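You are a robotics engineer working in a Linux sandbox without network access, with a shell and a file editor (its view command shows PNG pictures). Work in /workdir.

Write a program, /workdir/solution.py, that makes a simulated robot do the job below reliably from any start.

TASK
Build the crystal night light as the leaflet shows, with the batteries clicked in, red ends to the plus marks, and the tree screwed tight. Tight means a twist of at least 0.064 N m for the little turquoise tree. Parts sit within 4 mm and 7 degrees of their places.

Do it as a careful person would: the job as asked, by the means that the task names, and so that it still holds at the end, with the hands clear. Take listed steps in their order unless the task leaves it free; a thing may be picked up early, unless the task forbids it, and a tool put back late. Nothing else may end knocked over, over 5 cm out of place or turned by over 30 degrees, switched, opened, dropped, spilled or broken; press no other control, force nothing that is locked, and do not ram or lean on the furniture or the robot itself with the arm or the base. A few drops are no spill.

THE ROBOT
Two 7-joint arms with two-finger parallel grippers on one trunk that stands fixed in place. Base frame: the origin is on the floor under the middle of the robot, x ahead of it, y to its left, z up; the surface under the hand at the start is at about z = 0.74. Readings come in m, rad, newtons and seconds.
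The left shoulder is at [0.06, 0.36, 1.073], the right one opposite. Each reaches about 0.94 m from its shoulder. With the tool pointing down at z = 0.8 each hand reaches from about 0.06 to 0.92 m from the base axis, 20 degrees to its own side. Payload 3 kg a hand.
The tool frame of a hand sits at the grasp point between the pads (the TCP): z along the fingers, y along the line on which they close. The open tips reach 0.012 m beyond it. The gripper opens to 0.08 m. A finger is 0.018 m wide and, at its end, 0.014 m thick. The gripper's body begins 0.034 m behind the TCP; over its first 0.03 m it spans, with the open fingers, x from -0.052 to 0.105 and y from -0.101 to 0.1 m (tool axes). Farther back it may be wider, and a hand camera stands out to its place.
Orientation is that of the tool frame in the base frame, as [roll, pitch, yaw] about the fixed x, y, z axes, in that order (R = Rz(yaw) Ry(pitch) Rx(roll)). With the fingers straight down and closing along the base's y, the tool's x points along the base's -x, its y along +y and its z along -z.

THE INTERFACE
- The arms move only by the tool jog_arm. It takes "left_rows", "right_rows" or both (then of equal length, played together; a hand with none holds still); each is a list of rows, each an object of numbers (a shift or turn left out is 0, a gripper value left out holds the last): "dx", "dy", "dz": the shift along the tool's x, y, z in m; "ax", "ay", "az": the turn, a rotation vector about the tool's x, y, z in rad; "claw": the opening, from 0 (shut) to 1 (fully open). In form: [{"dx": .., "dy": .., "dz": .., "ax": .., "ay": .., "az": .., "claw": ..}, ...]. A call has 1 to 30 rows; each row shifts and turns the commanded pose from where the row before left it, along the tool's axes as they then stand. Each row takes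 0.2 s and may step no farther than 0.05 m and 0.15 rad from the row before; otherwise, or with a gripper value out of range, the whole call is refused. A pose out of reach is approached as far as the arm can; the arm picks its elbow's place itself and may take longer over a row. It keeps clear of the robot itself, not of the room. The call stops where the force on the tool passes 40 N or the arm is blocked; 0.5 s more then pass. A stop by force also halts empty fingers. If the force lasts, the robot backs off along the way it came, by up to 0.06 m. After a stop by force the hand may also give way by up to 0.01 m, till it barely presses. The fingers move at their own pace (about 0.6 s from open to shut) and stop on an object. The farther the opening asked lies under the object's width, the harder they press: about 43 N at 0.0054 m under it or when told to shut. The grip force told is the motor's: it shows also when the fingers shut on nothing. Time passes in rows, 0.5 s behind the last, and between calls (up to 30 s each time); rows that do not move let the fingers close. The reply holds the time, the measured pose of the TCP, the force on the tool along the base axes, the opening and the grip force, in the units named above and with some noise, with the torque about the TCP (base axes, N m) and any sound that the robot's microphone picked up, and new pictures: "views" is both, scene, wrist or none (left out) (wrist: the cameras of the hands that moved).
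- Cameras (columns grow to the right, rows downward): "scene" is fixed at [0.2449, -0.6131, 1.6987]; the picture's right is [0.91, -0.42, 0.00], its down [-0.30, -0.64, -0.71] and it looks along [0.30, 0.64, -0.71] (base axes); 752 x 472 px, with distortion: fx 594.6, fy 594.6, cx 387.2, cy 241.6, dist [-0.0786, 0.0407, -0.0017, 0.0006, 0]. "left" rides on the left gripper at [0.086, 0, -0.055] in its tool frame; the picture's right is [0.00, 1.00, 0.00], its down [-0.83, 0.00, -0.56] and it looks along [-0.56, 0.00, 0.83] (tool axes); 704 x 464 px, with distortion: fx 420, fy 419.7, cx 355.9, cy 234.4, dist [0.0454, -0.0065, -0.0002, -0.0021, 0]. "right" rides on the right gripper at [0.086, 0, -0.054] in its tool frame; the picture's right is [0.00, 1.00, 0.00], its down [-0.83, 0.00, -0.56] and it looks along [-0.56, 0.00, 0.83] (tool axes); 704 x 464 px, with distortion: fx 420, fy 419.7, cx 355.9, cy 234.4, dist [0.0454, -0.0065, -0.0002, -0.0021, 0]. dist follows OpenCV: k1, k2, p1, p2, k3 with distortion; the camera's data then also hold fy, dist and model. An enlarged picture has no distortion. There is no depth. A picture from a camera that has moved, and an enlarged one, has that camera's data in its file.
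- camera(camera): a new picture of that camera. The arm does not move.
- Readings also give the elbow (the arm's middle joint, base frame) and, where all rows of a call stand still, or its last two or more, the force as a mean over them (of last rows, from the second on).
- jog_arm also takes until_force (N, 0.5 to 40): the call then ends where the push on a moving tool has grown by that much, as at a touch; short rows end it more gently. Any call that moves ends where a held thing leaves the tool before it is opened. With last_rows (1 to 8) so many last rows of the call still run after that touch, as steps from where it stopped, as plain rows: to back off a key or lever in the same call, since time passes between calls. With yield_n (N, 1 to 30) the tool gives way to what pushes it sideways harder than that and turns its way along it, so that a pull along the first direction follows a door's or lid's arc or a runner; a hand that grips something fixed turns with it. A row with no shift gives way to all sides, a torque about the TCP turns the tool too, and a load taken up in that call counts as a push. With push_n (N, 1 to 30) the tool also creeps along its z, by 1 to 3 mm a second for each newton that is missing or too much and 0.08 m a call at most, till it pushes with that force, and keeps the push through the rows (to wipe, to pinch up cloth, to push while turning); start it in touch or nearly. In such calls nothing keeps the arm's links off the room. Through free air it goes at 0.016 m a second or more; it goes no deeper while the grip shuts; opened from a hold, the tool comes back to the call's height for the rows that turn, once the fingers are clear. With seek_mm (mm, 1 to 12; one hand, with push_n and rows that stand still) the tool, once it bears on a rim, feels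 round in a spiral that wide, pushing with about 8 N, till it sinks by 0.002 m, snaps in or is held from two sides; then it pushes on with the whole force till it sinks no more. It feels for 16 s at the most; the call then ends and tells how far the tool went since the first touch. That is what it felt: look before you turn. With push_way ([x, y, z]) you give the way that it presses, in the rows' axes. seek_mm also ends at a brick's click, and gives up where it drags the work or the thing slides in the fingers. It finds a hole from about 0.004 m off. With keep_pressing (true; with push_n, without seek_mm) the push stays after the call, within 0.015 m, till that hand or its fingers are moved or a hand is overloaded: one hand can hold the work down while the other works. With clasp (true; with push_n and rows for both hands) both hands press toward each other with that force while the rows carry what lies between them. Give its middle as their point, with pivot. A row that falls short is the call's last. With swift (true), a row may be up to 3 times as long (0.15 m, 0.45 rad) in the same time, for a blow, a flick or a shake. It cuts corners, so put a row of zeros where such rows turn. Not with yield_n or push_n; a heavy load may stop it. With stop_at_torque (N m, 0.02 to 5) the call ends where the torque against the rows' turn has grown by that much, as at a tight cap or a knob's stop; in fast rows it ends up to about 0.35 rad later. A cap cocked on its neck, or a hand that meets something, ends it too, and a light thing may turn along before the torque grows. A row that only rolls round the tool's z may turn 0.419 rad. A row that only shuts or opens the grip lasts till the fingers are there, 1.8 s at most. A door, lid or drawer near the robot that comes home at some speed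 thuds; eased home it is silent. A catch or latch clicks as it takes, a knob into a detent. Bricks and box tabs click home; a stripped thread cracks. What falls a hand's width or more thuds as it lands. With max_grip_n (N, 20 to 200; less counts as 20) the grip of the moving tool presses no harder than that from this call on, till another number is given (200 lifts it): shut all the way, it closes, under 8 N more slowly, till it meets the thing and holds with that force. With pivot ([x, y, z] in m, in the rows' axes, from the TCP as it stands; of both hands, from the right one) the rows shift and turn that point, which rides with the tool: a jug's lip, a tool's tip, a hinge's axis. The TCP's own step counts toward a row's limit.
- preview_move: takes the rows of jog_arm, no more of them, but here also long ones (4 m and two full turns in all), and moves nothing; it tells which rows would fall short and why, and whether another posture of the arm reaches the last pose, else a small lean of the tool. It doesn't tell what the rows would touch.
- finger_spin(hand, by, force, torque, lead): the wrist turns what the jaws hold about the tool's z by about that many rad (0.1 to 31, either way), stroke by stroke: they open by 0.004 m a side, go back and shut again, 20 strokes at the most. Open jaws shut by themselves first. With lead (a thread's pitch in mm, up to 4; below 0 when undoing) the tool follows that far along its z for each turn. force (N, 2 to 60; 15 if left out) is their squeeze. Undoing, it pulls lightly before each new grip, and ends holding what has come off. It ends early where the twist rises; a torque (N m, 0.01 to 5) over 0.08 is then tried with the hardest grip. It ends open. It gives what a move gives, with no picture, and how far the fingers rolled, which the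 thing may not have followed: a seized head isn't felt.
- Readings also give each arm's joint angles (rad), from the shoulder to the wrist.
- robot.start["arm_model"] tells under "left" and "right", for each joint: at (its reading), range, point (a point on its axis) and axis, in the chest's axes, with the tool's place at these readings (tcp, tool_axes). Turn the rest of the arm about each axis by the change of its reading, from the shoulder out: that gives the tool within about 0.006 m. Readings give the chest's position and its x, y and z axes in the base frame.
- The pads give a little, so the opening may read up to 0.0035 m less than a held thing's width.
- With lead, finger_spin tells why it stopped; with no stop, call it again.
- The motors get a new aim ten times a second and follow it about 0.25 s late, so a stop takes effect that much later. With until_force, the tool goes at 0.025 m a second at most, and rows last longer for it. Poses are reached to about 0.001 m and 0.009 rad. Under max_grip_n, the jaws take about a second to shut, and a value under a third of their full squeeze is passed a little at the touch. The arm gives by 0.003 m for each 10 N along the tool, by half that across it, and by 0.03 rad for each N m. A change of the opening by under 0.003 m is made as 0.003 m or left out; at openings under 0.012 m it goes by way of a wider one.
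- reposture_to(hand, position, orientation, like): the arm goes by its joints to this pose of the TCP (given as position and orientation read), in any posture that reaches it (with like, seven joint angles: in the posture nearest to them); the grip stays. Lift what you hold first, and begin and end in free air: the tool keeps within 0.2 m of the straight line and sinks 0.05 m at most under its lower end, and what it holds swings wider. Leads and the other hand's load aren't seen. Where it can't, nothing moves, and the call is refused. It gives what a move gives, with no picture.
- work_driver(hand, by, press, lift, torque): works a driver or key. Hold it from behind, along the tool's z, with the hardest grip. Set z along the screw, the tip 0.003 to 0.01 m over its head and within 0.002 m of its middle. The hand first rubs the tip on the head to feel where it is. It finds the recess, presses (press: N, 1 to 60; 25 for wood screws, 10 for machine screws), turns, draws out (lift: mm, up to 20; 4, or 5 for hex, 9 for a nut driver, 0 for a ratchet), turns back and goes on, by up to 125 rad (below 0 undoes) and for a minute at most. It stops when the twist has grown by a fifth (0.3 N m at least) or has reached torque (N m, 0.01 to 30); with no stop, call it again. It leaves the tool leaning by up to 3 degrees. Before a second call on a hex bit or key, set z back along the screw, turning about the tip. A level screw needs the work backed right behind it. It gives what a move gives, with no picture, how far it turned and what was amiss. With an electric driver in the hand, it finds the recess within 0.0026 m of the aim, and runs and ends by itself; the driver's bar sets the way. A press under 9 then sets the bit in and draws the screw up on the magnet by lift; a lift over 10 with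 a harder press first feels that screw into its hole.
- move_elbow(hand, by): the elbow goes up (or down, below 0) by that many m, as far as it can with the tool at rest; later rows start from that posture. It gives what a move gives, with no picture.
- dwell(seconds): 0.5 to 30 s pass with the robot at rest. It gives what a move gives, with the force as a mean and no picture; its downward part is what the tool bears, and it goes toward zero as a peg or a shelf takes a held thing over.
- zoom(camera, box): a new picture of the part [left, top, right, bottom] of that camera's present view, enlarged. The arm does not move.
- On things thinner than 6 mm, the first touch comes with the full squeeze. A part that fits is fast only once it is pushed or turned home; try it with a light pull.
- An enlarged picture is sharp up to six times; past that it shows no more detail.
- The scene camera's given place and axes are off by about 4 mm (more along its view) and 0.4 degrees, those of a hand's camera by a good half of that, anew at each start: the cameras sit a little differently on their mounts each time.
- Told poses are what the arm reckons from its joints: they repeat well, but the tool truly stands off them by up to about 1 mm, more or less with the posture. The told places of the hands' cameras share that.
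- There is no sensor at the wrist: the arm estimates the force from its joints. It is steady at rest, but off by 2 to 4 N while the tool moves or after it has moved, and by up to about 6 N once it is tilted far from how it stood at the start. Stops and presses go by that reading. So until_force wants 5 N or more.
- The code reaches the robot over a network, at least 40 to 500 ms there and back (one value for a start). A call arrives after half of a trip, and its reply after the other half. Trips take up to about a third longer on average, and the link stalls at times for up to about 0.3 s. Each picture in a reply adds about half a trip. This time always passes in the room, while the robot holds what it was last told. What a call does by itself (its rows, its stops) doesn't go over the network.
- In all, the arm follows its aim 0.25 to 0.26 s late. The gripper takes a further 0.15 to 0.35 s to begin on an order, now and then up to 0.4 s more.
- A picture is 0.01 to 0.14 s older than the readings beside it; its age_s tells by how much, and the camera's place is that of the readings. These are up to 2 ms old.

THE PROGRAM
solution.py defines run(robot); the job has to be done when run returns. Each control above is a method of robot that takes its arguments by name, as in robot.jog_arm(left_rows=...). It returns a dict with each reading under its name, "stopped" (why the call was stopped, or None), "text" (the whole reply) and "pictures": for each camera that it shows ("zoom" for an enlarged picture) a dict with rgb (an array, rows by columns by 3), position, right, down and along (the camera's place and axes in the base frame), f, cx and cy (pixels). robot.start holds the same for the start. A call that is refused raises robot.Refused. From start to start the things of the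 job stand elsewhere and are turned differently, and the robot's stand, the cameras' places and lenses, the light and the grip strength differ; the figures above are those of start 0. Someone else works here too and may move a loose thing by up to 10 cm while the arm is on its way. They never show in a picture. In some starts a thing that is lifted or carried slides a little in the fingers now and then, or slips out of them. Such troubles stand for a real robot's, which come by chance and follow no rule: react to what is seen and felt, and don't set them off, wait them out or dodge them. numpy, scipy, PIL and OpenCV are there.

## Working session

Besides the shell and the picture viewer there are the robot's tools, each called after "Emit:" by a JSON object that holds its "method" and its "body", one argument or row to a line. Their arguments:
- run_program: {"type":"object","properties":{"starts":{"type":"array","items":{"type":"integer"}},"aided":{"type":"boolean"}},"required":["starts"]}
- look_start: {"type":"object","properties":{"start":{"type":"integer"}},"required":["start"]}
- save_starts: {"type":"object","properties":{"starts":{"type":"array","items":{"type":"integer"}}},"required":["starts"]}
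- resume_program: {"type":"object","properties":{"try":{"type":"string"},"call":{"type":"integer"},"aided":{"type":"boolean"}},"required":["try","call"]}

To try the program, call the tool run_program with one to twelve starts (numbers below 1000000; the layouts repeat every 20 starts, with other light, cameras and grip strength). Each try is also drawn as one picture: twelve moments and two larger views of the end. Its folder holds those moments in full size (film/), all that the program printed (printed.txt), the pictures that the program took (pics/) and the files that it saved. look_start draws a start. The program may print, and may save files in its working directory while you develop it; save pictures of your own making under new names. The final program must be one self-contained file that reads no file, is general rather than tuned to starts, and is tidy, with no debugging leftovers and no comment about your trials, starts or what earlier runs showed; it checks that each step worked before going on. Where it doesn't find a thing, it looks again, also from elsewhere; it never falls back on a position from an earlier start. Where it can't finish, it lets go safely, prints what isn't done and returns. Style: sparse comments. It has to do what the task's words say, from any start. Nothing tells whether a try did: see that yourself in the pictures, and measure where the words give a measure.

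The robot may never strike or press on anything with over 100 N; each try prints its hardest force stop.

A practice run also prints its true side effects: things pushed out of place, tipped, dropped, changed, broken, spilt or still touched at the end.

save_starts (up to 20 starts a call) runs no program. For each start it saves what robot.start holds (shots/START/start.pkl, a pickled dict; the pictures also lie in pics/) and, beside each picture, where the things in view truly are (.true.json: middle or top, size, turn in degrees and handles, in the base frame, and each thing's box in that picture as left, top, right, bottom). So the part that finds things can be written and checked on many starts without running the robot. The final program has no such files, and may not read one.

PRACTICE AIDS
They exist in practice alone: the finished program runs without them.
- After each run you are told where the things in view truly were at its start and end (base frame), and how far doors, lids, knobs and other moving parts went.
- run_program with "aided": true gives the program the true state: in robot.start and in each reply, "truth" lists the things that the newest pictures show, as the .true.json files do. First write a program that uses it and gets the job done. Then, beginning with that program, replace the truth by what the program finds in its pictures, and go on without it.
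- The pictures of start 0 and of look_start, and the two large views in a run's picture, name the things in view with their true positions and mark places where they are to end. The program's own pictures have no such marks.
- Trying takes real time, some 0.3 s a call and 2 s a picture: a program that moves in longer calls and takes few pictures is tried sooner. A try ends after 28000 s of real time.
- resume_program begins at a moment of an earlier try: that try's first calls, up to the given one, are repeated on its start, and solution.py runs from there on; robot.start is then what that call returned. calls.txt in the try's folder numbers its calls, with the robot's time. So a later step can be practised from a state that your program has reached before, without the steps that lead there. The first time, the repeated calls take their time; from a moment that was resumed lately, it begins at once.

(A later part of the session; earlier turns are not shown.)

```bash
cd /workdir; cat src/g_build.py src/w_debug.py src/x_exp1.py dev.py; cat tmp/pl.py tmp/det.py
```

```text
# ---------------------------------------------------------------- the job

# over: the height above its seat at which a part arrives; near: that of the last look; entry: where it first touches.
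Fitting = namedtuple('Fitting', 'over near entry')
FITTINGS = {BATTERY: Fitting(38, 17, 12), BOARD: Fitting(35, 11, 7), COVER: Fitting(60, 42, 26),
            CRYSTAL: Fitting(45, 15, 10), TREE: Fitting(45, 14, 10), CASE: Fitting(150, 58, 50)}
STEPS = [BATTERY] * 3 + [BOARD, COVER] + [CRYSTAL] * 4 + [TREE, CASE]
SLIGHT_LEANS = (0, -10, 10, -20, 20)
STEEP_LEANS = (-55, -48, -40, -32, -24, 24, 32, 40, 48, 55)


def spun(T, order):
    return [T @ turn(Z, 2 * np.pi * k / order) for k in range(order)]


def camera_over(x, y, z, pitch):
    """The tool pose for a camera at this place, looking down and so many degrees ahead."""
    return shift(x, y, z) @ turn(Y, (34.2 - pitch) * DEG) @ DOWN @ pose(-CAMERA[:3, 3])


class Builder:
    def __init__(self, robot):
        self.robot = robot
        self.arm = Arm(robot)
        self.scene = Scene()
        self.planner = Planner(self.arm, self.scene)
        self.load = None

    # ---- moving and looking

    def travel(self, q):
        for stop in self.planner.route(q, self.load):
            self.arm.swing(stop)

    def visit(self, tools):
        """Goes to the first of these poses that can be had with room to spare."""
        tools, boxes = np.array(tools), self.scene.obstacles()
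        q, cost = self.planner.postures(tools, tools, boxes)
        good = np.isfinite(cost) & (cost < 4) & (self.planner.hand_room(tools, self.arm.width, boxes) > 15 * MM)
        if good.any():
            self.travel(q[np.argmax(good)])
        return good.any()

    def overview(self, stations):
        scene, views = self.scene, []
        for ahead, aside, height, pitch in stations:
            if self.visit([camera_over(scene.front + ahead + d, scene.left - aside, scene.table + height, pitch)
                           for d in (0, 0.04, -0.04)]):
                view = self.arm.look()
                pixels = view.project(grid(range(50, 400, 8), range(-600, -30, 8), [0]) + (scene.front, scene.left, scene.table))
                pixels = pixels[view.frames(pixels) & pick_pixels(view.clear, pixels)]
                grey = np.median(pick_pixels(view.rgb, pixels), 0)
                view.balance(grey)
                self.arm.grey = self.arm.grey * grey / grey.mean()
                views.append(view)
        return views

    def survey(self, elsewhere=0):
        self.arm.open(0.08)
        stations = np.array([(0.13, 0.24, 0.48, 12), (0.3, 0.2, 0.48, 18), (0.27, 0.52, 0.48, 12), (0.13, 0.58, 0.48, 12)])
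        stations += np.array([(0, 0, 0, 0), (0.06, 0.07, -0.06, -8), (-0.03, -0.04, 0.05, 0)])[elsewhere % 3]
        if np.linalg.norm(self.arm.T[1, 3] - self.scene.left) > 0.4:
            stations = stations[::-1]
        views = self.overview(stations)
        self.scene.update(views)
        return views

    def calibrate(self, far_views):
        """Finds how the camera truly sits on the hand, from views of the base."""
        base, views = self.scene.carrier, list(far_views)
        for distance, yaw, lean in ((0.17, 0, -22), (0.15, 70, 0), (0.15, -70, 0), (0.24, 0, 20)):
            aims = [pose(base.middle) @ turn(Z, yaw * k * DEG) @ turn(Y, lean * k * DEG) @ DOWN
                    @ pose(-CAMERA[:3, 3] - (distance + d) * CAMERA[:3, 2]) for d in (0, 0.06) for k in (1, 0.7, 0.4)]
            if self.visit(aims):
                views.append(self.arm.look())
        play = np.r_[leeway(2.5, 3, 0.3, 0.3), leeway(4, 0.3, 0, 3)]
        others = self.scene.screens(base)

        def placed(a):
            for view in views:
                view.T = view.told @ nudge(a[:6] * play[:6])
            return base.T @ nudge(a[6:] * play[6:])

        def errors(a):
            T = placed(a)
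            return np.concatenate([misfit(view, edges, T)[edges.found] for view, edges in sets])

        amount = np.zeros(12)
        for reach in np.array((7, 5, 3, 2, 1.2, 0.8)) * MM:
            T = placed(amount)
            sets = [(view, find_edges(view, BASE.shapes, T, reach, others)) for view in views]
            amount = settle(errors, amount, reach)
        T = placed(amount)
        close = [agreement([view], BASE.shapes, T, 0.8 * MM, others) for view in views[len(far_views):]]
        log('calibration', amount * play / MM, close)
        if len(close) < 2 or min(close) < 0.4:
            raise Trouble('the views of the base disagree')
        self.arm.mount = nudge(amount[:6] * play[:6])
        base.T = T

    def prepare(self, elsewhere=0):
        self.scene.find_borders(self.overview([(0.17, 0.18, 0.47, 0), (0.3, 0.16, 0.47, 15)]))
        views = self.survey(elsewhere)
        if not self.scene.carrier:
            raise Trouble('the base is not seen')
        self.calibrate(views)
        self.scene.find_borders(views)
        self.scene.loose = []
        self.scene.update(views)

    def close_look(self, view, thing, play, reaches=(5, 3, 1.5, 0.8, 0.6), least=0.45):
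        """The thing's pose as this view shows it."""
        others = self.scene.screens(thing)
        if self.load:
            others += screens([Thing(self.load.kind, self.arm.T @ self.load.T)])
        T = fit([view], thing.kind.shapes, thing.T, pose(thing.middle), play, reaches, others)
        share = agreement([view], thing.kind.shapes, T, MM, others)
        log('look', thing.kind.name, round(share, 2), step_of(inv(pose(thing.middle)) @ T @ inv(thing.T) @ pose(thing.middle)) / leeway(1, 1, 1, 1))
        if share < least:
            raise Trouble(f'the {thing.kind.name} is not where it was')
        return T

    def check_load(self, view, play):
        """Measures how the thing lies in the fingers."""
        load, tool = self.load, self.arm.T
        T = fit([view], load.kind.shapes, tool @ load.T, tool, play, (6, 3, 1.5, 0.8, 0.6))
        share = agreement([view], load.kind.shapes, T, MM)
        log('load', load.kind.name, round(share, 2), step_of(inv(tool) @ T @ inv(load.T)) / leeway(1, 1, 1, 1))
        if share < 0.4:
            raise Trouble(f'the {load.kind.name} is not in the fingers as it was taken')
        load.T = inv(tool) @ T

    # ---- handling

    def take(self, thing, plan):
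        arm = self.arm
        self.travel(plan.over_thing)
        arm.open(plan.opening)
        for _ in range(3):
            on_table = carry(thing.T, thing.kind.skin)[:, 2].min() < self.scene.table + 1.5 * MM
            earlier = thing.middle
            thing.T = self.close_look(arm.look(), thing, leeway(3, 0.3, 0.1, 5) if on_table else leeway(3, 1, 3, 5))
            arm.reach(backed(thing.T @ plan.grasp, HOVER), 3 * MM)
            if np.linalg.norm(thing.middle - earlier) < 3 * MM:
                break
        grasp = thing.T @ plan.grasp
        arm.reach(backed(grasp, 35 * MM), MM)
        arm.glide(grasp, 3 * MM, until_force=9)
        if apart(arm.T, grasp) > 2.5 * MM:
            raise Trouble(f'the fingers did not get down to the {thing.kind.name}')
        arm.shut(thing.kind.squeeze)
        if not -5.5 * MM < arm.width - plan.width < 3 * MM:
            raise Trouble(f'the fingers missed the {thing.kind.name}')
        held = inv(arm.T) @ thing.T
        held[1, 3] -= carry(held, carry(plan.grasp, np.zeros(3)))[1]
        self.load = Thing(thing.kind, held)
        self.scene.loose.remove(thing)
        arm.glide(raised(arm.T, 15 * MM), 5 * MM)
        arm.reach(raised(arm.T, 20 * MM), 2 * MM)

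    def seats(self, kind):
        """The free seats for this kind, on the base or the cover."""
        carrier = self.scene.carrier.T
        if kind is BATTERY:
            seats = [along((0, y * MM, BATTERY_SEAT * MM), X) for y in BAYS]
        elif kind is CRYSTAL:
            seats = [T for x, y in SOCKETS for T in spun(flat(np.array((x, y, COVER_TOP - SOCKET_DEPTH)) * MM, np.pi / 2), 6)]
        else:
            height, order = {BOARD: (BOARD_SEAT, 1), COVER: (PLINTH, 4), TREE: (BOSS_TOP, 24), CASE: (0, 4)}[kind]
            seats = spun(shift(z=height * MM), order)
        seats = [carrier @ T for T in seats]
        free = [T for T in seats if all(apart(T, other.T) > 10 * MM for other in self.scene.fitted if other.kind is kind)]
        return free[:1] if kind is BATTERY and len(free) == 3 else free

    def line_up(self, plan):
        """Brings the load right over its seat, by sight of both. Gives the seat."""
        fitting, carrier = FITTINGS[self.load.kind], self.scene.carrier
        place = inv(carrier.T) @ plan.goal
        self.travel(plan.over_goal)
        for height, slack in ((fitting.over, 3), (fitting.near, 1), (fitting.near, 1)):
            self.arm.reach(raised(carrier.T @ place @ inv(self.load.T), height * MM))
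            view = self.arm.look()
            self.check_load(view, np.array([3 * MM, 0.5 * MM, 1.5 * MM, 0.5 * DEG, 4 * DEG, 1.5 * DEG]))
            self.scene.move_carrier(self.close_look(view, carrier, leeway(slack, 0.1, 0, slack)))
        self.arm.reach(raised(carrier.T @ place @ inv(self.load.T), (fitting.entry + 2) * MM), 0.15 * MM)
        return carrier.T @ place

    def let_go(self, width):
        self.arm.open(width)
        thing, self.load = Thing(self.load.kind, self.arm.T @ self.load.T), None
        self.arm.glide(backed(self.arm.T, 20 * MM), 5 * MM)
        self.arm.reach(backed(self.arm.T, HOVER - 20 * MM), 2 * MM)
        return thing

import pickle, time, re
np.set_printoptions(precision=2, suppress=True, linewidth=200)
DBG = dict(calls=0, truth={}, n=0, b=None, pics=0)
def log(*a): print(f"[{DBG['calls']}]", *a)
NAMES = {'base': 'weighted lamp base', 'battery': 'blue battery', 'board': 'green lamp board', 'cover': 'lamp cover', 'crystal': 'rose quartz crystal', 'tree': 'little turquoise tree', 'case': 'clear case', 'block': 'crystal block', 'rest': 'battery rest'}
class Spy:
    def __init__(self, robot): self.r = robot; self.start = robot.start; self.Refused = robot.Refused
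    def __getattr__(self, name):
        def call(**k):
            DBG['calls'] += 1
            try: r = getattr(self.r, name)(**k)
            except self.r.Refused as e:
                log(name, 'REFUSED', str(e)[:200]); raise
            if r.get('truth'): DBG['truth'] = r['truth']
            if 'left_position' in r:
                lines = [l for l in r['text'].split('\n') if l.strip() and not re.match(r'(time_s|left_|right_|chest|truth|picture|stopped|left joint|right joint)', l.strip())]
                opts = {a: v for a, v in k.items() if a not in ('left_rows', 'position', 'orientation', 'like', 'hand')}
                dq = np.abs(np.array(r['left_joint angles']) - k['like']).max() if 'like' in k else 0
                print(f"  {DBG['calls']} t={r['time_s']:.1f} {name[:3]} {len(k.get('left_rows', []))} {opts or ''} p={np.array(r['left_position'])/MM} F={np.array(r['left_ft_force'])} w={r['left_width']/MM:.1f} g={r['left_grip_force']:.0f}", f'dq={dq:.2f}' if dq > 0.3 else '', r['stopped'] or '', ' '.join(lines)[:300])
            return r
        return call
def attach(b):
    DBG['b'] = b
    b.robot = b.arm.robot = Spy(b.robot)
def report(b):
    for t in b.scene.things:
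        tr = [x for x in DBG['truth'] or [] if x['name'] == NAMES.get(t.kind.name)]
        e = ''
        if tr:
            x = min(tr, key=lambda x: np.linalg.norm(t.middle - x['centre']))
            if np.linalg.norm(t.middle - x['centre']) < 0.02: e = f"err {(t.middle - x['centre'])/MM} yaw {x['yaw']} tilt {x['tilt']}"
        print(f"     {t.kind.name} m={t.merit:.2f} {t.middle/MM} yaw {yaw_of(t.T)/DEG:.1f} lean {lean_of(t.T)/DEG:.1f}", e)
_agreement = agreement
def agreement(views, model, T, tolerance, others=()):
    a = _agreement(views, model, T, tolerance, others)
    if len(views) == 1:
        v = views[0]
        if not hasattr(v, 'im'):
            v.im = np.clip(v.rgb, 0, 255).astype(np.uint8)[..., ::-1].copy(); v.name = f"ov_{DBG['calls']:03d}_{DBG['n']}.jpg"; DBG['n'] += 1
        e = find_edges(v, model, T, 2 * tolerance, others)
        for p, f, r in zip(v.project(carry(T, e.points)), e.found, np.abs(misfit(v, e, T))):
            cv2.circle(v.im, tuple(int(c) for c in p * 8), 8, (0, 255, 0) if f and r < tolerance else (0, 0, 255), -1, cv2.LINE_AA, 3)
        cv2.imwrite(v.name, v.im)
    return a

def run(robot):
    b = Builder(robot); arm, scene = b.arm, b.scene; attach(b)
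    robot.reposture_to(hand='right', position=[0.38, -0.48, 1.12], orientation=[np.pi, 0, np.pi])
    b.prepare()
    report(b)
    # touch
    t = scene.of(BATTERY)[0]
    for spot in b.planner.free_spots(t, 2):
        b.visit([shift(*(spot + 0.06 * Z)) @ DOWN]); arm.open(0.02)
        arm.reach(shift(*(spot + 0.02 * Z)) @ DOWN)
        arm.glide(shift(*(spot + 0.005 * Z)) @ DOWN, 0.7 * MM, until_force=6)
        arm.jog([{}, {}, {}])
        arm.reach(shift(*(spot + 0.06 * Z)) @ DOWN)
    for kind in STEPS[:5]:
        f = FITTINGS[kind]
        plans = [(b.planner.plan(t, b.seats(kind), f.over * MM, SLIGHT_LEANS, 0), t) for t in scene.of(kind)]
        plan, t = min([p for p in plans if p[0]], key=lambda p: p[0].cost)
        log('==== ', kind.name, plan.cost, t.middle / MM, step_of(plan.grasp), plan.opening)
        b.take(t, plan)
        seat = b.line_up(plan)
        goal = seat @ inv(b.load.T)
        for k in range(20):
            h = arm.T[2, 3] - goal[2, 3]
            if h < -1 * MM or arm.force[2] > 30: break
            arm.jog([dict(dz=(0.002 if h < 0.012 else 0.005) / 2)] * 2 + [{}] * 2)
            log('   height', round((arm.T[2, 3] - goal[2, 3]) / MM, 2))
            if h < 0.5 * MM and arm.force[2] > 12 and kind is not BATTERY: break
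        arm.look()
        thing = b.let_go(arm.width + (0.0045 if kind is BATTERY else 0.012))
        scene.fitted.append(thing); thing.T = seat
        b.close_look(arm.look(), thing, leeway(2, 1, 2, 3), least=0)
        report(b)
import pickle, json, glob, os, sys, numpy as np, cv2
from mont import mont
np.set_printoptions(precision=2, suppress=True, linewidth=160)
def load(*names):
    g = {}
    for n in names or sorted(glob.glob('/workdir/src/[a-z]_*.py')):
        exec(compile(open(n).read(), n, 'exec'), g)
    return g
def overlay(g, view, model, T, reach=0.001, im=None, up=1):
    if im is None:
        im = cv2.resize(np.clip(view.rgb, 0, 255).astype(np.uint8)[..., ::-1], None, fx=up, fy=up, interpolation=cv2.INTER_CUBIC).copy()
    e = g['find_edges'](view, model, T, reach)
    px = (view.project(g['carry'](T, e.points)) + .5) * up - .5
    m = np.abs(g['misfit'](view, e, T))
    for p, f, r in zip(px, e.found, m):
        cv2.circle(im, tuple(np.int32(p * 8)), 8, (0, 255, 0) if f and r < reach / 2 else (0, 0, 255), -1, cv2.LINE_AA, 3)
    return im
from det import *
g=load(*sorted(glob.glob('/workdir/src/[a-g]_*.py'))); globals().update(g)
K={k.name:k for k in (LEAFLET,STAND,BASE,COVER,CASE,BLOCK,REST,BOARD,TREE,BATTERY,CRYSTAL)}
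class R: pass
for s in map(int,sys.argv[1:]):
    d=sv(s); r=R(); r.start=d['start']; b=Builder(r); sc=b.scene
    sc.front,sc.left,th=pickle.load(open(f'/workdir/tmp/things{s}.pkl','rb'))
    for n,T in th:
        t=Thing(K[n],T)
        if n not in('leaflet','stand'):
            low=carry(T,t.kind.skin)[:,2].min()
            if n=='tree': t.T=shift(z=.7523-T[2,3])@T
            elif low<.7435: t.T=shift(z=.74-low)@T
        if n=='base': sc.carrier=t
        elif n=='leaflet' and sc.fixed or n=='stand' and T[1,3]>sc.left-.75: pass
        elif n in('leaflet','stand'): sc.fixed.append(t)
        else: sc.loose.append(t)
    out=[]; t0=time.time()
    for kind in STEPS:
        if not sc.of(kind): out.append('none'); continue
        f=FITTINGS[kind]
        plans=[(b.planner.plan(t,b.seats(kind),f.over*MM,STEEP_LEANS if kind in(TREE,CRYSTAL) and lean_of(t.T)>.5 else SLIGHT_LEANS,0),t) for t in sc.of(kind)]
        ok=[p for p in plans if p[0]]
        if ok:
            p,t=min(ok,key=lambda p:p[0].cost); goal=p.goal
            b.arm.q=p.over_thing; b.arm.width=p.width; sc.loose.remove(t)
            try: n=len(b.planner.route(p.over_goal,Thing(kind,inv(p.grasp))))
            except Trouble: n='X'
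            out.append('%s %.1f L%.0f r%s'%(kind.name[:3],p.cost,180-lean_of(t.T@p.grasp)/DEG,n))
        else:
            t=plans[0][1]; goal=b.seats(kind)[0]; out.append(kind.name.upper()+'!'); sc.loose.remove(t)
        t.T=goal
        if kind is COVER: sc.fitted.append(sc.carrier); sc.carrier=t
        else: sc.fitted.append(t)
    print(s,'|'.join(out),'%.0fs'%(time.time()-t0),flush=True)
import sys; sys.path.insert(0,'/workdir'); sys.path.insert(0,'/workdir/tmp')
from sv import *
import time
g=load(*sorted(glob.glob('/workdir/src/[a-e]_*.py'))); globals().update(g)
NAMES={'base':'weighted lamp base','battery':'blue battery','board':'green lamp board','cover':'lamp cover','crystal':'rose quartz crystal','tree':'little turquoise tree','case':'clear case','block':'crystal block','rest':'battery rest','leaflet':'leaflet','stand':'stand shelf'}
def views_of(d):
    vs=[]
    for p in d['pics']:
        v=View(p,np.eye(4),[]); tool=v.told@inv(CAMERA)
        v=View(p,np.eye(4),[Box(b,tool,2*MM) for b in finger_solids(0.08)])
        px=v.project(grid(range(380,660,8),range(-50,480,8),[740])); px=px[v.frames(px)&pick_pixels(v.clear,px)]
        v.balance(np.median(pick_pixels(v.rgb,px),0)); vs.append(v)
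    return vs
if __name__=='__main__':
  for s in map(int,sys.argv[1:]):
    d=sv(s); vs=views_of(d); t0=time.time()
    sc=Scene(); sc.find_borders(vs); out=[]
    for kind in (LEAFLET,STAND,BASE,COVER,CASE,BLOCK,REST,BOARD,TREE,BATTERY,CRYSTAL):
        keep=sc.search(vs,kind,kind.count+1,0.05)
        tr=[t for t in d['truth'] if t['name']==NAMES[kind.name]]
        o=[]
        for t in keep:
            e=min([np.linalg.norm(t.middle-x['centre']) for x in tr]+[9])
            o.append(f'{t.merit:.2f}/{e*1000:.0f}')
        sc.loose+=[t for t in keep[:kind.count] if t.merit>.25]
        out.append(kind.name[:3]+' '+' '.join(o))
    print(s,'%.3f %.3f'%(sc.front,sc.left),'|'.join(out[7:]),'%.0fs'%(time.time()-t0),flush=True)
    pickle.dump((sc.front,sc.left,[(t.kind.name,t.T) for t in sc.loose]),open(f'/workdir/tmp/things{s}.pkl','wb'))
```

View /workdir/start0/pics/000_scene.png

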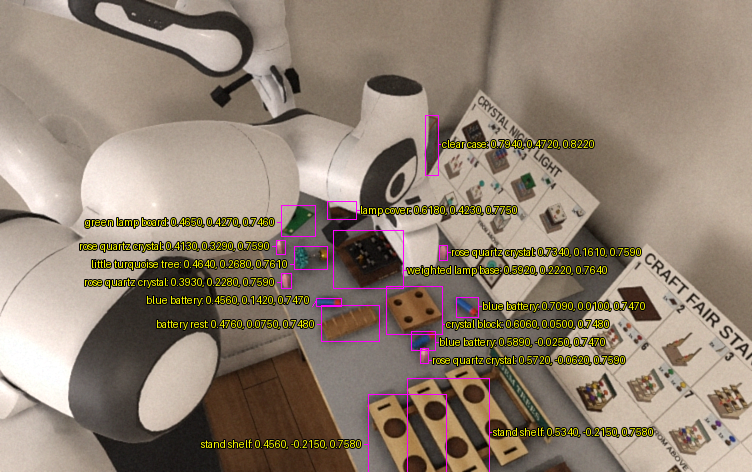

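```bash
cd /workdir; cut -c1-230 runs/008_start12/printed.txt | sed -n '48,175p'; ls runs/008_start12 runs/008_start12/pics | head -80
```

```text
  31 t=61.0 jog 1  p=[441.4 102.5 800. ] F=[-0.6 -1.3  2. ] w=19.8 g=0   left joints allow a turn about the tool's z of: [5.061, -2.269]
  32 t=61.9 jog 1  p=[440.6 103.1 801. ] F=[-1.1 -1.1  2. ] w=19.8 g=0   left joints allow a turn about the tool's z of: [5.061, -2.269]
  33 t=63.2 rep 0  p=[527.9 123.5 816.3] F=[-1.5 -0.1  1.5] w=19.8 g=0   
  34 t=64.4 rep 0  p=[609.1 163.1 799.7] F=[ 1.3 -0.2  1.5] w=19.8 g=0   
  35 t=65.5 jog 2  p=[608.8 162.9 799.7] F=[-1.   0.3  0.9] w=19.8 g=0   left joints allow a turn about the tool's z of: [4.712, -2.443]
  36 t=66.7 jog 3  p=[609.5 163.5 760.4] F=[ 1.2 -1.8  2. ] w=19.8 g=0   left joints allow a turn about the tool's z of: [4.712, -2.443]
  37 t=67.5 jog 1  p=[608.5 162.9 760.2] F=[ 0.4 -0.8  1.5] w=19.8 g=0   left joints allow a turn about the tool's z of: [4.712, -2.443]
  38 t=68.4 jog 1  p=[609.6 162.3 760.5] F=[-1.  -0.9  1.5] w=19.8 g=0   left joints allow a turn about the tool's z of: [4.712, -2.443]
  39 t=69.2 jog 1  p=[608.6 163.  759.2] F=[1.  0.9 0.2] w=19.8 g=0   left joints allow a turn about the tool's z of: [4.712, -2.443]
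  40 t=72.6 jog 21 {'until_force': 6} p=[608.9 162.8 752.4] F=[0.7 0.4 1.2] w=19.8 g=0  stopped in row 14 (left hand): the force on the tool changed by as much as was asked; the commanded pose now lies on the row's line, as far al
  41 t=73.8 jog 3  p=[609.  162.8 752.4] F=[0.7 0.3 1.3] w=19.8 g=0   left joints allow a turn about the tool's z of: [4.712, -2.443]
  42 t=75.2 jog 4  p=[608.2 163.5 799.8] F=[ 2.  -0.7  0.7] w=19.8 g=0   left joints allow a turn about the tool's z of: [4.538, -2.443]
  43 t=76.1 jog 1  p=[609.5 162.9 799.9] F=[ 1.2 -1.   1.1] w=19.8 g=0   left joints allow a turn about the tool's z of: [4.538, -2.443]
  44 t=76.9 jog 1  p=[609.4 162.9 799.9] F=[ 1.2 -0.9  1.2] w=19.8 g=0   left joints allow a turn about the tool's z of: [4.538, -2.443]
  45 t=77.8 jog 1  p=[608.5 163.5 799.6] F=[ 1.7 -0.5  0.2] w=19.8 g=0   left joints allow a turn about the tool's z of: [4.538, -2.269]
[45] ====  battery 2.0648766895122117 [650.56 259.02 747.88] [-0.    0.    0.   -2.22  0.   -2.22] 0.0303
  46 t=84.1 rep 0  p=[650.9 259.3 813.3] F=[ 0.2 -2.4  1.6] w=19.8 g=0   
  47 t=85.6 jog 2  p=[650.9 259.3 813.3] F=[ 0.4 -2.2  1.7] w=29.8 g=0   left joints allow a turn about the tool's z of: [3.665, -3.142]
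  48 t=86.4 jog 1 {'views': 'wrist'} p=[650.9 259.3 813.3] F=[ 0.4 -2.3  1.7] w=29.8 g=0   left joints allow a turn about the tool's z of: [3.665, -3.142]
[48] look battery 0.95 [ 0.71 -0.61  0.01  0.    0.    0.64]
  49 t=87.5 jog 2  p=[650.7 257.8 787.8] F=[ 1.1 -1.9  2. ] w=29.8 g=0   left joints allow a turn about the tool's z of: [3.84, -3.142]
  50 t=90.6 jog 12 {'until_force': 9} p=[651.5 259.1 752.3] F=[ 0.7 -1.3  1.8] w=29.8 g=0   left joints allow a turn about the tool's z of: [3.84, -3.142]
  51 t=92.2 jog 3 {'max_grip_n': 40} p=[651.5 259.1 752.3] F=[ 0.7 -1.3  2. ] w=13.4 g=24   left joints allow a turn about the tool's z of: [3.84, -3.142]
  52 t=93.6 jog 4  p=[651.5 259.4 767. ] F=[ 0.5 -0.8  0.5] w=13.4 g=24   left joints allow a turn about the tool's z of: [3.84, -3.142]
  53 t=94.7 jog 2  p=[651.1 259.5 787.3] F=[ 0.3  0.1 -0.3] w=13.4 g=24   left joints allow a turn about the tool's z of: [3.84, -3.142]
  54 t=98.5 rep 0  p=[543.1 220.1 831.1] F=[ 0.4 -0.9  0.7] w=13.4 g=24   
  55 t=100.0 rep 0  p=[503.7 210.3 815.9] F=[ 1.3 -1.1  2.6] w=13.4 g=24   
  56 t=100.9 jog 1  p=[504.  210.5 814.9] F=[-0.9 -3.1  2. ] w=13.4 g=23   left joints allow a turn about the tool's z of: [1.396, -5.934]
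  57 t=101.7 jog 1  p=[504.4 210.  815.7] F=[-0.3 -0.8 -0.1] w=13.4 g=24   left joints allow a turn about the tool's z of: [1.396, -5.934]
  58 t=102.6 jog 1  p=[504.1 210.1 815.5] F=[-1.  -0.9  0.6] w=13.4 g=24   left joints allow a turn about the tool's z of: [1.396, -5.934]
  59 t=103.5 jog 1  p=[504.1 210.  815.3] F=[ 0.  -1.1  1.4] w=13.4 g=24   left joints allow a turn about the tool's z of: [1.396, -5.934]
  60 t=104.3 jog 1 {'views': 'wrist'} p=[504.1 210.1 815.3] F=[-0.2 -1.   1.3] w=13.4 g=24   left joints allow a turn about the tool's z of: [1.396, -5.934]
[60] load battery 0.93 [ 0.15 -0.36 -0.18  0.03  0.76 -0.91]
[60] look base 0.77 [ 0.01 -0.19 -0.01  0.   -0.   -0.01]
  61 t=105.5 jog 2  p=[503.1 209.7 793.5] F=[ 0.  -0.7  3.5] w=13.4 g=24   left joints allow a turn about the tool's z of: [1.396, -5.934]
  62 t=106.3 jog 1  p=[504.1 210.5 794.8] F=[-0.1 -0.7  1.2] w=13.4 g=24   left joints allow a turn about the tool's z of: [1.396, -5.934]
  63 t=107.1 jog 1  p=[504.1 209.3 793.3] F=[0.9 0.  1.4] w=13.4 g=24   left joints allow a turn about the tool's z of: [1.396, -5.934]
  64 t=108.0 jog 1  p=[503.6 209.6 794.5] F=[-0.4 -0.6  0.4] w=13.4 g=24   left joints allow a turn about the tool's z of: [1.396, -5.934]
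  65 t=108.8 jog 1 {'views': 'wrist'} p=[503.6 209.7 794.5] F=[-0.3 -0.6  0.4] w=13.4 g=24   left joints allow a turn about the tool's z of: [1.396, -5.934]
[65] load battery 0.93 [ 0.35 -0.13 -0.39  0.01  0.72 -0.22]
[65] look base 0.82 [-0.13  0.15 -0.08 -0.    0.    0.05]
  66 t=109.8 jog 1  p=[503.4 209.7 794. ] F=[-0.1  0.   2.2] w=13.4 g=24   left joints allow a turn about the tool's z of: [1.396, -5.934]
  67 t=110.6 jog 1  p=[503.5 209.7 794.1] F=[-0.2  0.   2.2] w=13.4 g=24   left joints allow a turn about the tool's z of: [1.396, -5.934]
  68 t=111.5 jog 1  p=[503.3 209.8 792.9] F=[ 0.7 -1.1  0.2] w=13.4 g=24   left joints allow a turn about the tool's z of: [1.396, -5.934]
  69 t=112.3 jog 1  p=[503.3 209.8 793.8] F=[ 1.3 -0.8  1.1] w=13.4 g=24   left joints allow a turn about the tool's z of: [1.396, -5.934]
  70 t=113.2 jog 1 {'views': 'wrist'} p=[503.3 209.8 793.8] F=[ 1.2 -0.8  1. ] w=13.4 g=24   left joints allow a turn about the tool's z of: [1.396, -5.934]
[70] load battery 0.93 [ 0.41 -0.05 -0.15  0.    0.1   0.02]
[70] look base 0.8 [ 0.1  -0.21 -0.08  0.   -0.   -0.02]
  71 t=114.1 jog 1  p=[502.8 208.9 790.4] F=[ 0.7 -0.7  1.8] w=13.4 g=24   left joints allow a turn about the tool's z of: [1.396, -5.934]
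  72 t=115.0 jog 1  p=[502.3 210.3 790.3] F=[ 0.1 -1.8  1.2] w=13.4 g=23   left joints allow a turn about the tool's z of: [1.396, -5.934]
  73 t=115.8 jog 1  p=[503.3 209.8 790.4] F=[ 0.9 -0.1  1.1] w=13.4 g=24   left joints allow a turn about the tool's z of: [1.396, -5.934]
  74 t=116.6 jog 1  p=[503.2 209.7 790.4] F=[ 0.1 -1.7  2.6] w=13.4 g=24   left joints allow a turn about the tool's z of: [1.396, -5.934]
  75 t=118.1 jog 4  p=[503.2 209.9 786. ] F=[ 0.5 -0.5  1.2] w=13.4 g=24   left joints allow a turn about the tool's z of: [1.396, -5.934]
[75]    height 9.56
  76 t=119.5 jog 4  p=[503.3 209.9 783.8] F=[ 1.2 -0.7  2.1] w=13.4 g=24   left joints allow a turn about the tool's z of: [1.396, -5.934]
[76]    height 7.36
  77 t=121.0 jog 4  p=[503.  209.7 782. ] F=[-1.1 -0.2  3.6] w=13.4 g=24   left joints allow a turn about the tool's z of: [1.396, -5.934]
[77]    height 5.56
  78 t=122.4 jog 4  p=[502.8 209.8 781.3] F=[-1.2 -1.5  5.9] w=13.4 g=24   left joints allow a turn about the tool's z of: [1.396, -5.934]
[78]    height 4.86
  79 t=123.8 jog 4  p=[503.  209.5 779.2] F=[-0.7  0.   5.3] w=13.4 g=24   left joints allow a turn about the tool's z of: [1.396, -5.934]
[79]    height 2.76
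  80 t=125.2 jog 4  p=[502.9 209.5 777.5] F=[-1.4 -1.2  6.9] w=13.4 g=24   left joints allow a turn about the tool's z of: [1.396, -5.934] heard: snap
[80]    height 1.06
  81 t=126.7 jog 4  p=[502.9 209.4 776.3] F=[-2.9 -0.4  9. ] w=13.4 g=24   left joints allow a turn about the tool's z of: [1.396, -5.934]
[81]    height -0.14
  82 t=128.1 jog 4  p=[502.9 209.4 775.8] F=[-3.3 -0.3 12.6] w=13.2 g=24   left joints allow a turn about the tool's z of: [1.396, -5.934]
[82]    height -0.64
  83 t=129.5 jog 4  p=[503.  209.6 775.4] F=[-4.2  0.2 17.6] w=13.2 g=24   left joints allow a turn about the tool's z of: [1.396, -5.934]
[83]    height -1.04
  84 t=130.4 jog 1 {'views': 'wrist'} p=[503.  209.6 775.4] F=[-3.9  0.2 17.3] w=13.2 g=23   left joints allow a turn about the tool's z of: [1.396, -5.934]
  85 t=132.8 jog 2  p=[502.9 209.6 775.4] F=[ 1.7 -0.5  1.6] w=17.2 g=0   left joints allow a turn about the tool's z of: [1.396, -5.934]
  86 t=134.4 jog 5  p=[503.1 210.1 789.6] F=[ 0.4 -1.6  0.7] w=17.2 g=0   left joints allow a turn about the tool's z of: [1.396, -5.934]
  87 t=135.6 jog 3  p=[503.3 210.3 829.5] F=[ 1.7 -1.2  0.2] w=17.2 g=0   left joints allow a turn about the tool's z of: [1.222, -5.934]
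  88 t=136.5 jog 1 {'views': 'wrist'} p=[503.3 210.  829.5] F=[ 1.7 -1.4  0.4] w=17.2 g=0   left joints allow a turn about the tool's z of: [1.222, -5.934]
[88] look battery 0.89 [ 0.57  0.3   0.13 -0.08 -0.37 -1.22]
     leaflet m=0.81 [869.63 105.23 855.21] yaw -3.9 lean 20.0 
     stand m=0.78 [ 559.85 -264.13  773.22] yaw 0.0 lean 0.0 
     block m=0.82 [607.23   1.03 749.02] yaw 0.1 lean 0.0 err [1.23 1.03 1.02] yaw -90.0 tilt 0
     rest m=0.65 [477.4   25.59 748.39] yaw 179.5 lean 0.0 err [1.4  0.59 0.39] yaw -90.0 tilt 0
     cover m=0.85 [565.97 373.77 776.92] yaw 83.4 lean 0.0 err [0.97 0.77 1.92] yaw -97.0 tilt 0
     case m=0.79 [769.34 423.09 824.06] yaw 44.3 lean 0.0 err [1.34 1.09 2.06] yaw 44.0 tilt 0
     board m=0.74 [434.41 376.49 746.58] yaw 174.1 lean 0.0 err [0.41 1.49 0.58] yaw 174.0 tilt 0
     tree m=0.47 [669.    86.72 760.94] yaw 124.2 lean 75.3 err [ 0.   -1.28 -0.06] yaw -125.0 tilt 76
     battery m=0.80 [685.32 -90.43 747.21] yaw 7.3 lean 90.0 err [1.32 0.57 0.21] yaw 7.0 tilt 0
     battery m=0.45 [613.25 -89.5  747.16] yaw -159.4 lean 90.0 err [0.25 0.5  0.16] yaw -153.0 tilt 97
     crystal m=0.75 [704.9  175.   758.93] yaw 0.0 lean 0.0 err [ 0.9  -0.   -0.07] yaw 77.0 tilt 0
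     crystal m=0.65 [500.27  81.65 758.81] yaw 0.1 lean 0.0 err [ 1.27 -0.35 -0.19] yaw -88.0 tilt 0
     crystal m=0.63 [486.34 -75.3  758.82] yaw 0.4 lean 0.0 err [ 0.34 -0.3  -0.18] yaw -115.0 tilt 0
     crystal m=0.34 [ 480.98 -132.41  758.75] yaw -0.3 lean 0.0 err [-0.02 -0.41 -0.25] yaw 62.0 tilt 0
     base m=0.82 [503.78 209.99 766.73] yaw -14.0 lean 0.0 err [0.78 0.99 2.73] yaw -14.0 tilt 0
     battery m=1.00 [503.78 209.99 772.73] yaw -14.0 lean 90.0 err [0.78 0.99 1.73] yaw -15.0 tilt 1
[88] ====  battery 3.8957029410322965 [613.25 -89.5  747.16] [-0.01  0.    0.   -0.    1.75 -0.  ] 0.0303
  89 t=141.4 rep 0  p=[607.1 -92.  813.2] F=[ 0.1 -0.4  0.6] w=17.2 g=0   
  90 t=142.9 jog 2  p=[607.2 -91.7 813.1] F=[-0.1 -0.3  0.6] w=30.2 g=0   left joints allow a turn about the tool's z of: [2.094, -4.538]
  91 t=143.7 jog 1 {'views': 'wrist'} p=[607.2 -91.7 813.1] F=[-0.2 -0.4  0.8] w=30.2 g=0   left joints allow a turn about the tool's z of: [2.094, -4.538]
[91] look battery 0.95 [-1.57 -0.23  0.04 -0.   -0.    6.42]
  92 t=144.9 jog 2  p=[605.7 -92.8 813.5] F=[-0.4  0.1  1.5] w=30.2 g=0   left joints allow a turn about the tool's z of: [2.094, -4.363]
  93 t=145.9 jog 2  p=[608.5 -91.8 788.6] F=[-0.1 -0.4  1.6] w=30.2 g=0   left joints allow a turn about the tool's z of: [2.094, -4.363]
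  94 t=149.0 jog 12 {'until_force': 9} p=[610.8 -90.6 753.9] F=[ 0.  -0.3  1. ] w=30.2 g=0   left joints allow a turn about the tool's z of: [2.094, -4.363]
  95 t=150.6 jog 3 {'max_grip_n': 40} p=[610.7 -90.7 753.9] F=[ 0.  -0.3  0.8] w=13.2 g=24   left joints allow a turn about the tool's z of: [2.094, -4.363]
  96 t=152.0 jog 4  p=[610.5 -90.5 768.8] F=[-0.5 -1.5  0.7] w=13.2 g=24   left joints allow a turn about the tool's z of: [2.094, -4.363]
  97 t=153.1 jog 2  p=[610.7 -90.4 788.2] F=[ 1.3  0.  -1.1] w=13.2 g=25   left joints allow a turn about the tool's z of: [2.094, -4.363]
  98 t=157.1 rep 0  p=[511.8 238.5 832.2] F=[ 0.4 -2.3  0.6] w=13.2 g=24   
  99 t=158.0 rep 0  p=[511.7 239.1 817.6] F=[-0.8 -1.   2.8] w=13.2 g=24   
  100 t=158.8 jog 1  p=[512.8 238.4 817. ] F=[ 0.2 -0.8  1.3] w=13.2 g=24   left joints allow a turn about the tool's z of: [4.363, -2.793]
  101 t=159.7 jog 1  p=[511.8 239.  816.8] F=[ 1.5 -0.7  0.9] w=13.2 g=24   left joints allow a turn about the tool's z of: [4.363, -2.793]
  102 t=160.5 jog 1  p=[512.8 238.3 817.7] F=[ 0.4 -0.3  2.6] w=13.2 g=23   left joints allow a turn about the tool's z of: [4.363, -2.793]
  103 t=161.3 jog 1  p=[511.8 239.  817.6] F=[ 1.3 -1.1  1.2] w=13.2 g=24   left joints allow a turn about the tool's z of: [4.363, -2.793]
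  104 t=162.2 jog 1 {'views': 'wrist'} p=[512.  239.  817.7] F=[ 1.  -1.   1.3] w=13.2 g=24   left joints allow a turn about the tool's z of: [4.363, -2.793]
[104] load battery 0.83 [-1.51  0.26 -0.16 -0.04 -0.56  0.76]
[104] look base 0.92 [ 0.7   0.16 -0.03 -0.    0.    0.01]
  105 t=163.3 jog 2  p=[512.1 239.2 797.1] F=[ 1.  -0.8  1.2] w=13.2 g=24   left joints allow a turn about the tool's z of: [4.363, -2.793]
  106 t=164.2 jog 1  p=[511.3 238.9 795.8] F=[ 1.9 -0.9  1.1] w=13.2 g=24   left joints allow a turn about the tool's z of: [4.363, -2.793]
  107 t=165.0 jog 1  p=[511.6 238.9 796.8] F=[ 1.1 -0.5 -0.4] w=13.2 g=24   left joints allow a turn about the tool's z of: [4.363, -2.793]
  108 t=165.9 jog 1  p=[511.3 238.6 796.4] F=[ 1.  -1.6  1.7] w=13.2 g=24   left joints allow a turn about the tool's z of: [4.363, -2.793]
  109 t=166.7 jog 1 {'views': 'wrist'} p=[511.5 238.7 796.6] F=[ 0.6 -1.5  1.9] w=13.2 g=24   left joints allow a turn about the tool's z of: [4.363, -2.793]
[109] load battery 0.92 [ 0.43 -0.02 -0.51  0.   -0.53 -0.01]
[109] look base 0.89 [ 0.2  -0.14 -0.07  0.    0.    0.1 ]
  110 t=167.7 jog 1  p=[511.4 238.7 794.8] F=[ 0.  -1.1  0.7] w=13.2 g=24   left joints allow a turn about the tool's z of: [4.363, -2.793]
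  111 t=168.6 jog 1  p=[511.9 239.5 796.6] F=[1.1 0.7 0.2] w=13.2 g=24   left joints allow a turn about the tool's z of: [4.363, -2.793]
  112 t=169.4 jog 1  p=[512.  239.1 795.7] F=[ 0.1 -1.3  0.3] w=13.2 g=24   left joints allow a turn about the tool's z of: [4.363, -2.793]
  113 t=170.2 jog 1  p=[512.2 239.2 795.8] F=[ 0.  -1.4  0.1] w=13.2 g=24   left joints allow a turn about the tool's z of: [4.363, -2.793]
  114 t=171.0 jog 1 {'views': 'wrist'} p=[512.2 239.2 795.8] F=[ 0.1 -1.4  0.3] w=13.2 g=24   left joints allow a turn about the tool's z of: [4.363, -2.793]
[114] load battery 0.92 [ 0.09  0.02 -0.59  0.    0.01 -0.13]
[114] look base 0.9 [-0.05 -0.14 -0.03 -0.   -0.   -0.05]
  115 t=172.0 jog 1  p=[511.5 237.8 792.4] F=[ 1.8 -0.7  0.6] w=13.2 g=24   left joints allow a turn about the tool's z of: [4.363, -2.793]
  116 t=172.8 jog 1  p=[512.2 238.7 791.9] F=[ 0.9 -0.9  1.8] w=13.2 g=24   left joints allow a turn about the tool's z of: [4.363, -2.793]
runs/008_start12:
calls.txt
film
film.png
ov_020_0.jpg
ov_020_1.jpg
ov_020_2.jpg
ov_020_3.jpg
ov_048_4.jpg
ov_060_5.jpg
ov_065_6.jpg
ov_070_7.jpg
ov_088_8.jpg
ov_091_9.jpg
ov_104_10.jpg
ov_109_11.jpg
ov_114_12.jpg
ov_133_13.jpg
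pics
printed.txt
solution.py

runs/008_start12/pics:
000_left.json
000_left.png
000_right.json
000_right.png
000_scene.json
000_scene.png
003_left.json
003_left.png
007_left.json
007_left.png
011_left.json
011_left.png
014_left.json
014_left.png
016_left.json
016_left.png
019_left.json
019_left.png
021_left.json
021_left.png
024_left.json
024_left.png
027_left.json
027_left.png
062_left.json
062_left.png
076_left.json
076_left.png
082_left.json
082_left.png
088_left.json
088_left.png
105_left.json
105_left.png
109_left.json
109_left.png
113_left.json
113_left.png
129_left.json
129_left.png
134_left.json
134_left.png
140_left.json
140_left.png
157_left.json
157_left.png
161_left.json
161_left.png
```

```bash
cd /workdir; sed -e 's/left joints allow.*\]//' runs/008_start12/printed.txt | cut -c1-200 | sed -n '176,260p'; sed -n '1,30p' runs/008_start12/printed.txt | cut -c1-200
```

```text
  117 t=173.7 jog 1  p=[512.1 238.5 792.7] F=[ 2.1 -1.5  1.3] w=13.2 g=24   
  118 t=174.5 jog 1  p=[512.  238.8 792.2] F=[ 0.8 -0.2  1.4] w=13.2 g=24   
  119 t=175.9 jog 4  p=[511.  239.3 788.6] F=[ 1.3 -1.1  5.8] w=13.2 g=24   
[119]    height 10.37
  120 t=177.3 jog 4  p=[511.2 239.4 787.3] F=[3.7 0.7 8.3] w=13.6 g=24   
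[120]    height 9.07
  121 t=178.8 jog 4  p=[511.4 239.5 785.9] F=[2.5 0.2 7.1] w=13.6 g=24   
[121]    height 7.67
  122 t=180.2 jog 4  p=[511.4 239.3 784.4] F=[ 2.1 -0.5  7.6] w=13.6 g=24   
[122]    height 6.17
  123 t=181.6 jog 4  p=[510.6 239.  781.7] F=[ 1.8 -2.5  5.5] w=13.6 g=24   
[123]    height 3.47
  124 t=183.0 jog 4  p=[510.6 239.  780.9] F=[ 3.1 -1.9  8.4] w=13.6 g=24   
[124]    height 2.67
  125 t=184.5 jog 4  p=[510.6 238.9 780.8] F=[ 1.6 -1.2 12.7] w=13.6 g=24   
[125]    height 2.57
  126 t=185.9 jog 4  p=[510.6 238.9 780.5] F=[ 1.2 -2.2 17.2] w=13.6 g=24   
[126]    height 2.27
  127 t=187.3 jog 4  p=[510.5 239.1 779.1] F=[ 0.2 -1.7 18.8] w=13.2 g=24   
[127]    height 0.87
  128 t=188.8 jog 4  p=[510.4 239.1 776.6] F=[-0.2 -2.1 17.3] w=13.2 g=24   
[128]    height -1.63
  129 t=189.6 jog 1 {'views': 'wrist'} p=[510.5 239.1 776.4] F=[ 0.3 -1.7 15.9] w=13.2 g=24   
  130 t=191.7 jog 2  p=[510.6 239.1 776.3] F=[0.  0.  1.3] w=17.2 g=0   
  131 t=193.3 jog 5  p=[508.8 239.7 789.6] F=[ 1.1 -2.8  0. ] w=17.2 g=0   
  132 t=194.6 jog 3  p=[512.8 238.5 829.3] F=[ 1.2 -0.9  1.5] w=17.2 g=0   
  133 t=195.4 jog 1 {'views': 'wrist'} p=[512.8 238.4 829.3] F=[ 1.2 -0.9  1.8] w=17.2 g=0   
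[133] look battery 0.9 [ 0.51 -0.17  0.13  0.02  0.01  0.31]
     leaflet m=0.81 [869.63 105.23 855.21] yaw -3.9 lean 20.0 
     stand m=0.78 [ 559.85 -264.13  773.22] yaw 0.0 lean 0.0 
     block m=0.82 [607.23   1.03 749.02] yaw 0.1 lean 0.0 err [1.23 1.03 1.02] yaw -90.0 tilt 0
     rest m=0.65 [477.4   25.59 748.39] yaw 179.5 lean 0.0 err [1.4  0.59 0.39] yaw -90.0 tilt 0
     cover m=0.85 [565.97 373.77 776.92] yaw 83.4 lean 0.0 err [0.97 0.77 1.92] yaw -97.0 tilt 0
     case m=0.79 [769.34 423.09 824.06] yaw 44.3 lean 0.0 err [1.34 1.09 2.06] yaw 44.0 tilt 0
     board m=0.74 [434.41 376.49 746.58] yaw 174.1 lean 0.0 err [0.41 1.49 0.58] yaw 174.0 tilt 0
     tree m=0.47 [669.    86.72 760.94] yaw 124.2 lean 75.3 err [ 0.   -1.28 -0.06] yaw -125.0 tilt 76
     battery m=0.80 [685.32 -90.43 747.21] yaw 7.3 lean 90.0 err [1.32 0.57 0.21] yaw 7.0 tilt 0
     crystal m=0.75 [704.9  175.   758.93] yaw 0.0 lean 0.0 err [ 0.9  -0.   -0.07] yaw 77.0 tilt 0
     crystal m=0.65 [500.27  81.65 758.81] yaw 0.1 lean 0.0 err [ 1.27 -0.35 -0.19] yaw -88.0 tilt 0
     crystal m=0.63 [486.34 -75.3  758.82] yaw 0.4 lean 0.0 err [ 0.34 -0.3  -0.18] yaw -115.0 tilt 0
     crystal m=0.34 [ 480.98 -132.41  758.75] yaw -0.3 lean 0.0 err [-0.02 -0.41 -0.25] yaw 62.0 tilt 0
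     base m=0.82 [504.63 209.86 766.6 ] yaw -13.9 lean 0.0 err [2.63 0.86 2.6 ] yaw -13.0 tilt 0
     battery m=1.00 [504.63 209.86 772.6 ] yaw -13.9 lean 90.0 err [2.63 0.86 1.6 ] yaw -14.0 tilt 0
     battery m=1.00 [511.85 238.98 772.6 ] yaw -13.9 lean 90.0 err [ 2.85 -0.02 -1.4 ] yaw -13.0 tilt 91
Traceback (most recent call last):
  File "solution.py", line 1274, in run
    plan, t = min([p for p in plans if p[0]], key=lambda p: p[0].cost)
              ~~~^^^^^^^^^^^^^^^^^^^^^^^^^^^^^^^^^^^^^^^^^^^^^^^^^^^^^
ValueError: min() iterable argument is empty
  1 t=4.3 rep 0  p=[ 410.6  319.9 1116.2] F=[1.6 0.  1.2] w=80.0 g=0   
  2 t=5.1 jog 1 {'views': 'wrist'} p=[ 410.4  319.9 1116.3] F=[ 1.2 -0.3  1.4] w=80.0 g=0   left joints allow a turn about the tool's z of: [3.665, -2.094]
  3 t=7.6 rep 0  p=[ 488.7  331.4 1329.6] F=[0.8 0.1 0.4] w=80.0 g=0   
  4 t=9.8 rep 0  p=[ 563.1  339.9 1130.1] F=[-0.5 -0.2 -0.2] w=80.0 g=0   
  5 t=10.6 jog 1 {'views': 'wrist'} p=[ 563.2  340.  1130.2] F=[-0.2  0.5  0. ] w=80.0 g=0   left joints allow a turn about the tool's z of: [3.491, -2.094]
  6 t=11.7 jog 2  p=[ 563.2  340.  1130.2] F=[-0.2  0.4  0.1] w=80.0 g=0   left joints allow a turn about the tool's z of: [3.491, -2.094]
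  7 t=14.1 rep 0  p=[ 559.9  297.2 1137. ] F=[ 0.5 -0.7  1.2] w=80.0 g=0   
  8 t=14.9 jog 1 {'views': 'wrist'} p=[ 559.9  297.2 1136.9] F=[ 0.5 -0.7  1.5] w=80.0 g=0   left joints allow a turn about the tool's z of: [3.665, -1.92]
  9 t=17.6 rep 0  p=[ 738.7  337.1 1143.8] F=[ 0.2 -0.9  2.5] w=80.0 g=0   
  10 t=18.4 jog 1 {'views': 'wrist'} p=[ 738.6  337.  1143.7] F=[ 0.1 -1.   1.9] w=80.0 g=0   left joints allow a turn about the tool's z of: [3.84, -2.094]
  11 t=20.2 rep 0  p=[ 558.6  -43.7 1137.2] F=[2.  0.1 1.3] w=80.0 g=0   
  12 t=21.0 jog 1 {'views': 'wrist'} p=[ 560.1  -43.  1136.4] F=[1.5 0.  1.6] w=80.0 g=0   left joints allow a turn about the tool's z of: [4.538, -1.571]
  13 t=28.2 rep 0  p=[462.4 209.9 843.3] F=[ 1.1 -0.7  1.5] w=80.0 g=0   
  14 t=29.0 jog 1 {'views': 'wrist'} p=[462.4 210.1 843.1] F=[ 0.9 -0.6  1.5] w=80.0 g=0   left joints allow a turn about the tool's z of: [2.793, -2.967]
  15 t=32.9 rep 0  p=[504.1 211.4 836. ] F=[ 0.1 -2.1  2.1] w=80.0 g=0   
  16 t=33.7 jog 1 {'views': 'wrist'} p=[504.1 211.4 836. ] F=[ 0.  -2.   2.2] w=80.0 g=0   left joints allow a turn about the tool's z of: [5.934, -1.222]
  17 t=37.7 rep 0  p=[504.3 208.8 836.2] F=[-1.  -0.8  2.5] w=80.0 g=0   
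  18 t=38.5 jog 1 {'views': 'wrist'} p=[504.3 208.8 836.1] F=[-0.7 -0.8  2.5] w=80.0 g=0   left joints allow a turn about the tool's z of: [3.491, -3.665]
  19 t=41.0 rep 0  p=[506.5 210.  918.3] F=[-0.2 -0.2  2.1] w=80.0 g=0   
  20 t=41.8 jog 1 {'views': 'wrist'} p=[506.6 210.  918.6] F=[-0.2 -0.6  2.2] w=80.0 g=0   left joints allow a turn about the tool's z of: [3.84, -1.92]
[20] calibration [ 0.77  2.19  0.78  4.04 -1.03 -1.25  0.28  0.07 -0.07  0.    0.   -0.04] [np.float64(0.5431893687707641), np.float64(0.9373259052924791), np.float64(0.8723098995695839), np.float64(0
     leaflet m=0.81 [869.63 105.23 855.21] yaw -3.9 lean 20.0 
     stand m=0.78 [ 559.85 -264.13  773.22] yaw 0.0 lean 0.0 
     block m=0.82 [607.23   1.03 749.02] yaw 0.1 lean 0.0 err [1.23 1.03 1.02] yaw -90.0 tilt 0
     rest m=0.65 [477.4   25.59 748.39] yaw 179.5 lean 0.0 err [1.4  0.59 0.39] yaw -90.0 tilt 0
     cover m=0.85 [565.97 373.77 776.92] yaw 83.4 lean 0.0 err [0.97 0.77 1.92] yaw -97.0 tilt 0
     case m=0.79 [769.34 423.09 824.06] yaw 44.3 lean 0.0 err [1.34 1.09 2.06] yaw 44.0 tilt 0
     board m=0.74 [434.41 376.49 746.58] yaw 174.1 lean 0.0 err [0.41 1.49 0.58] yaw 174.0 tilt 0
     tree m=0.47 [669.    86.72 760.94] yaw 124.2 lean 75.3 err [ 0.   -1.28 -0.06] yaw -125.0 tilt 76
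     battery m=0.88 [650.56 259.02 747.88] yaw 141.9 lean 90.0 err [0.56 1.02 0.88] yaw 143.0 tilt 0
```

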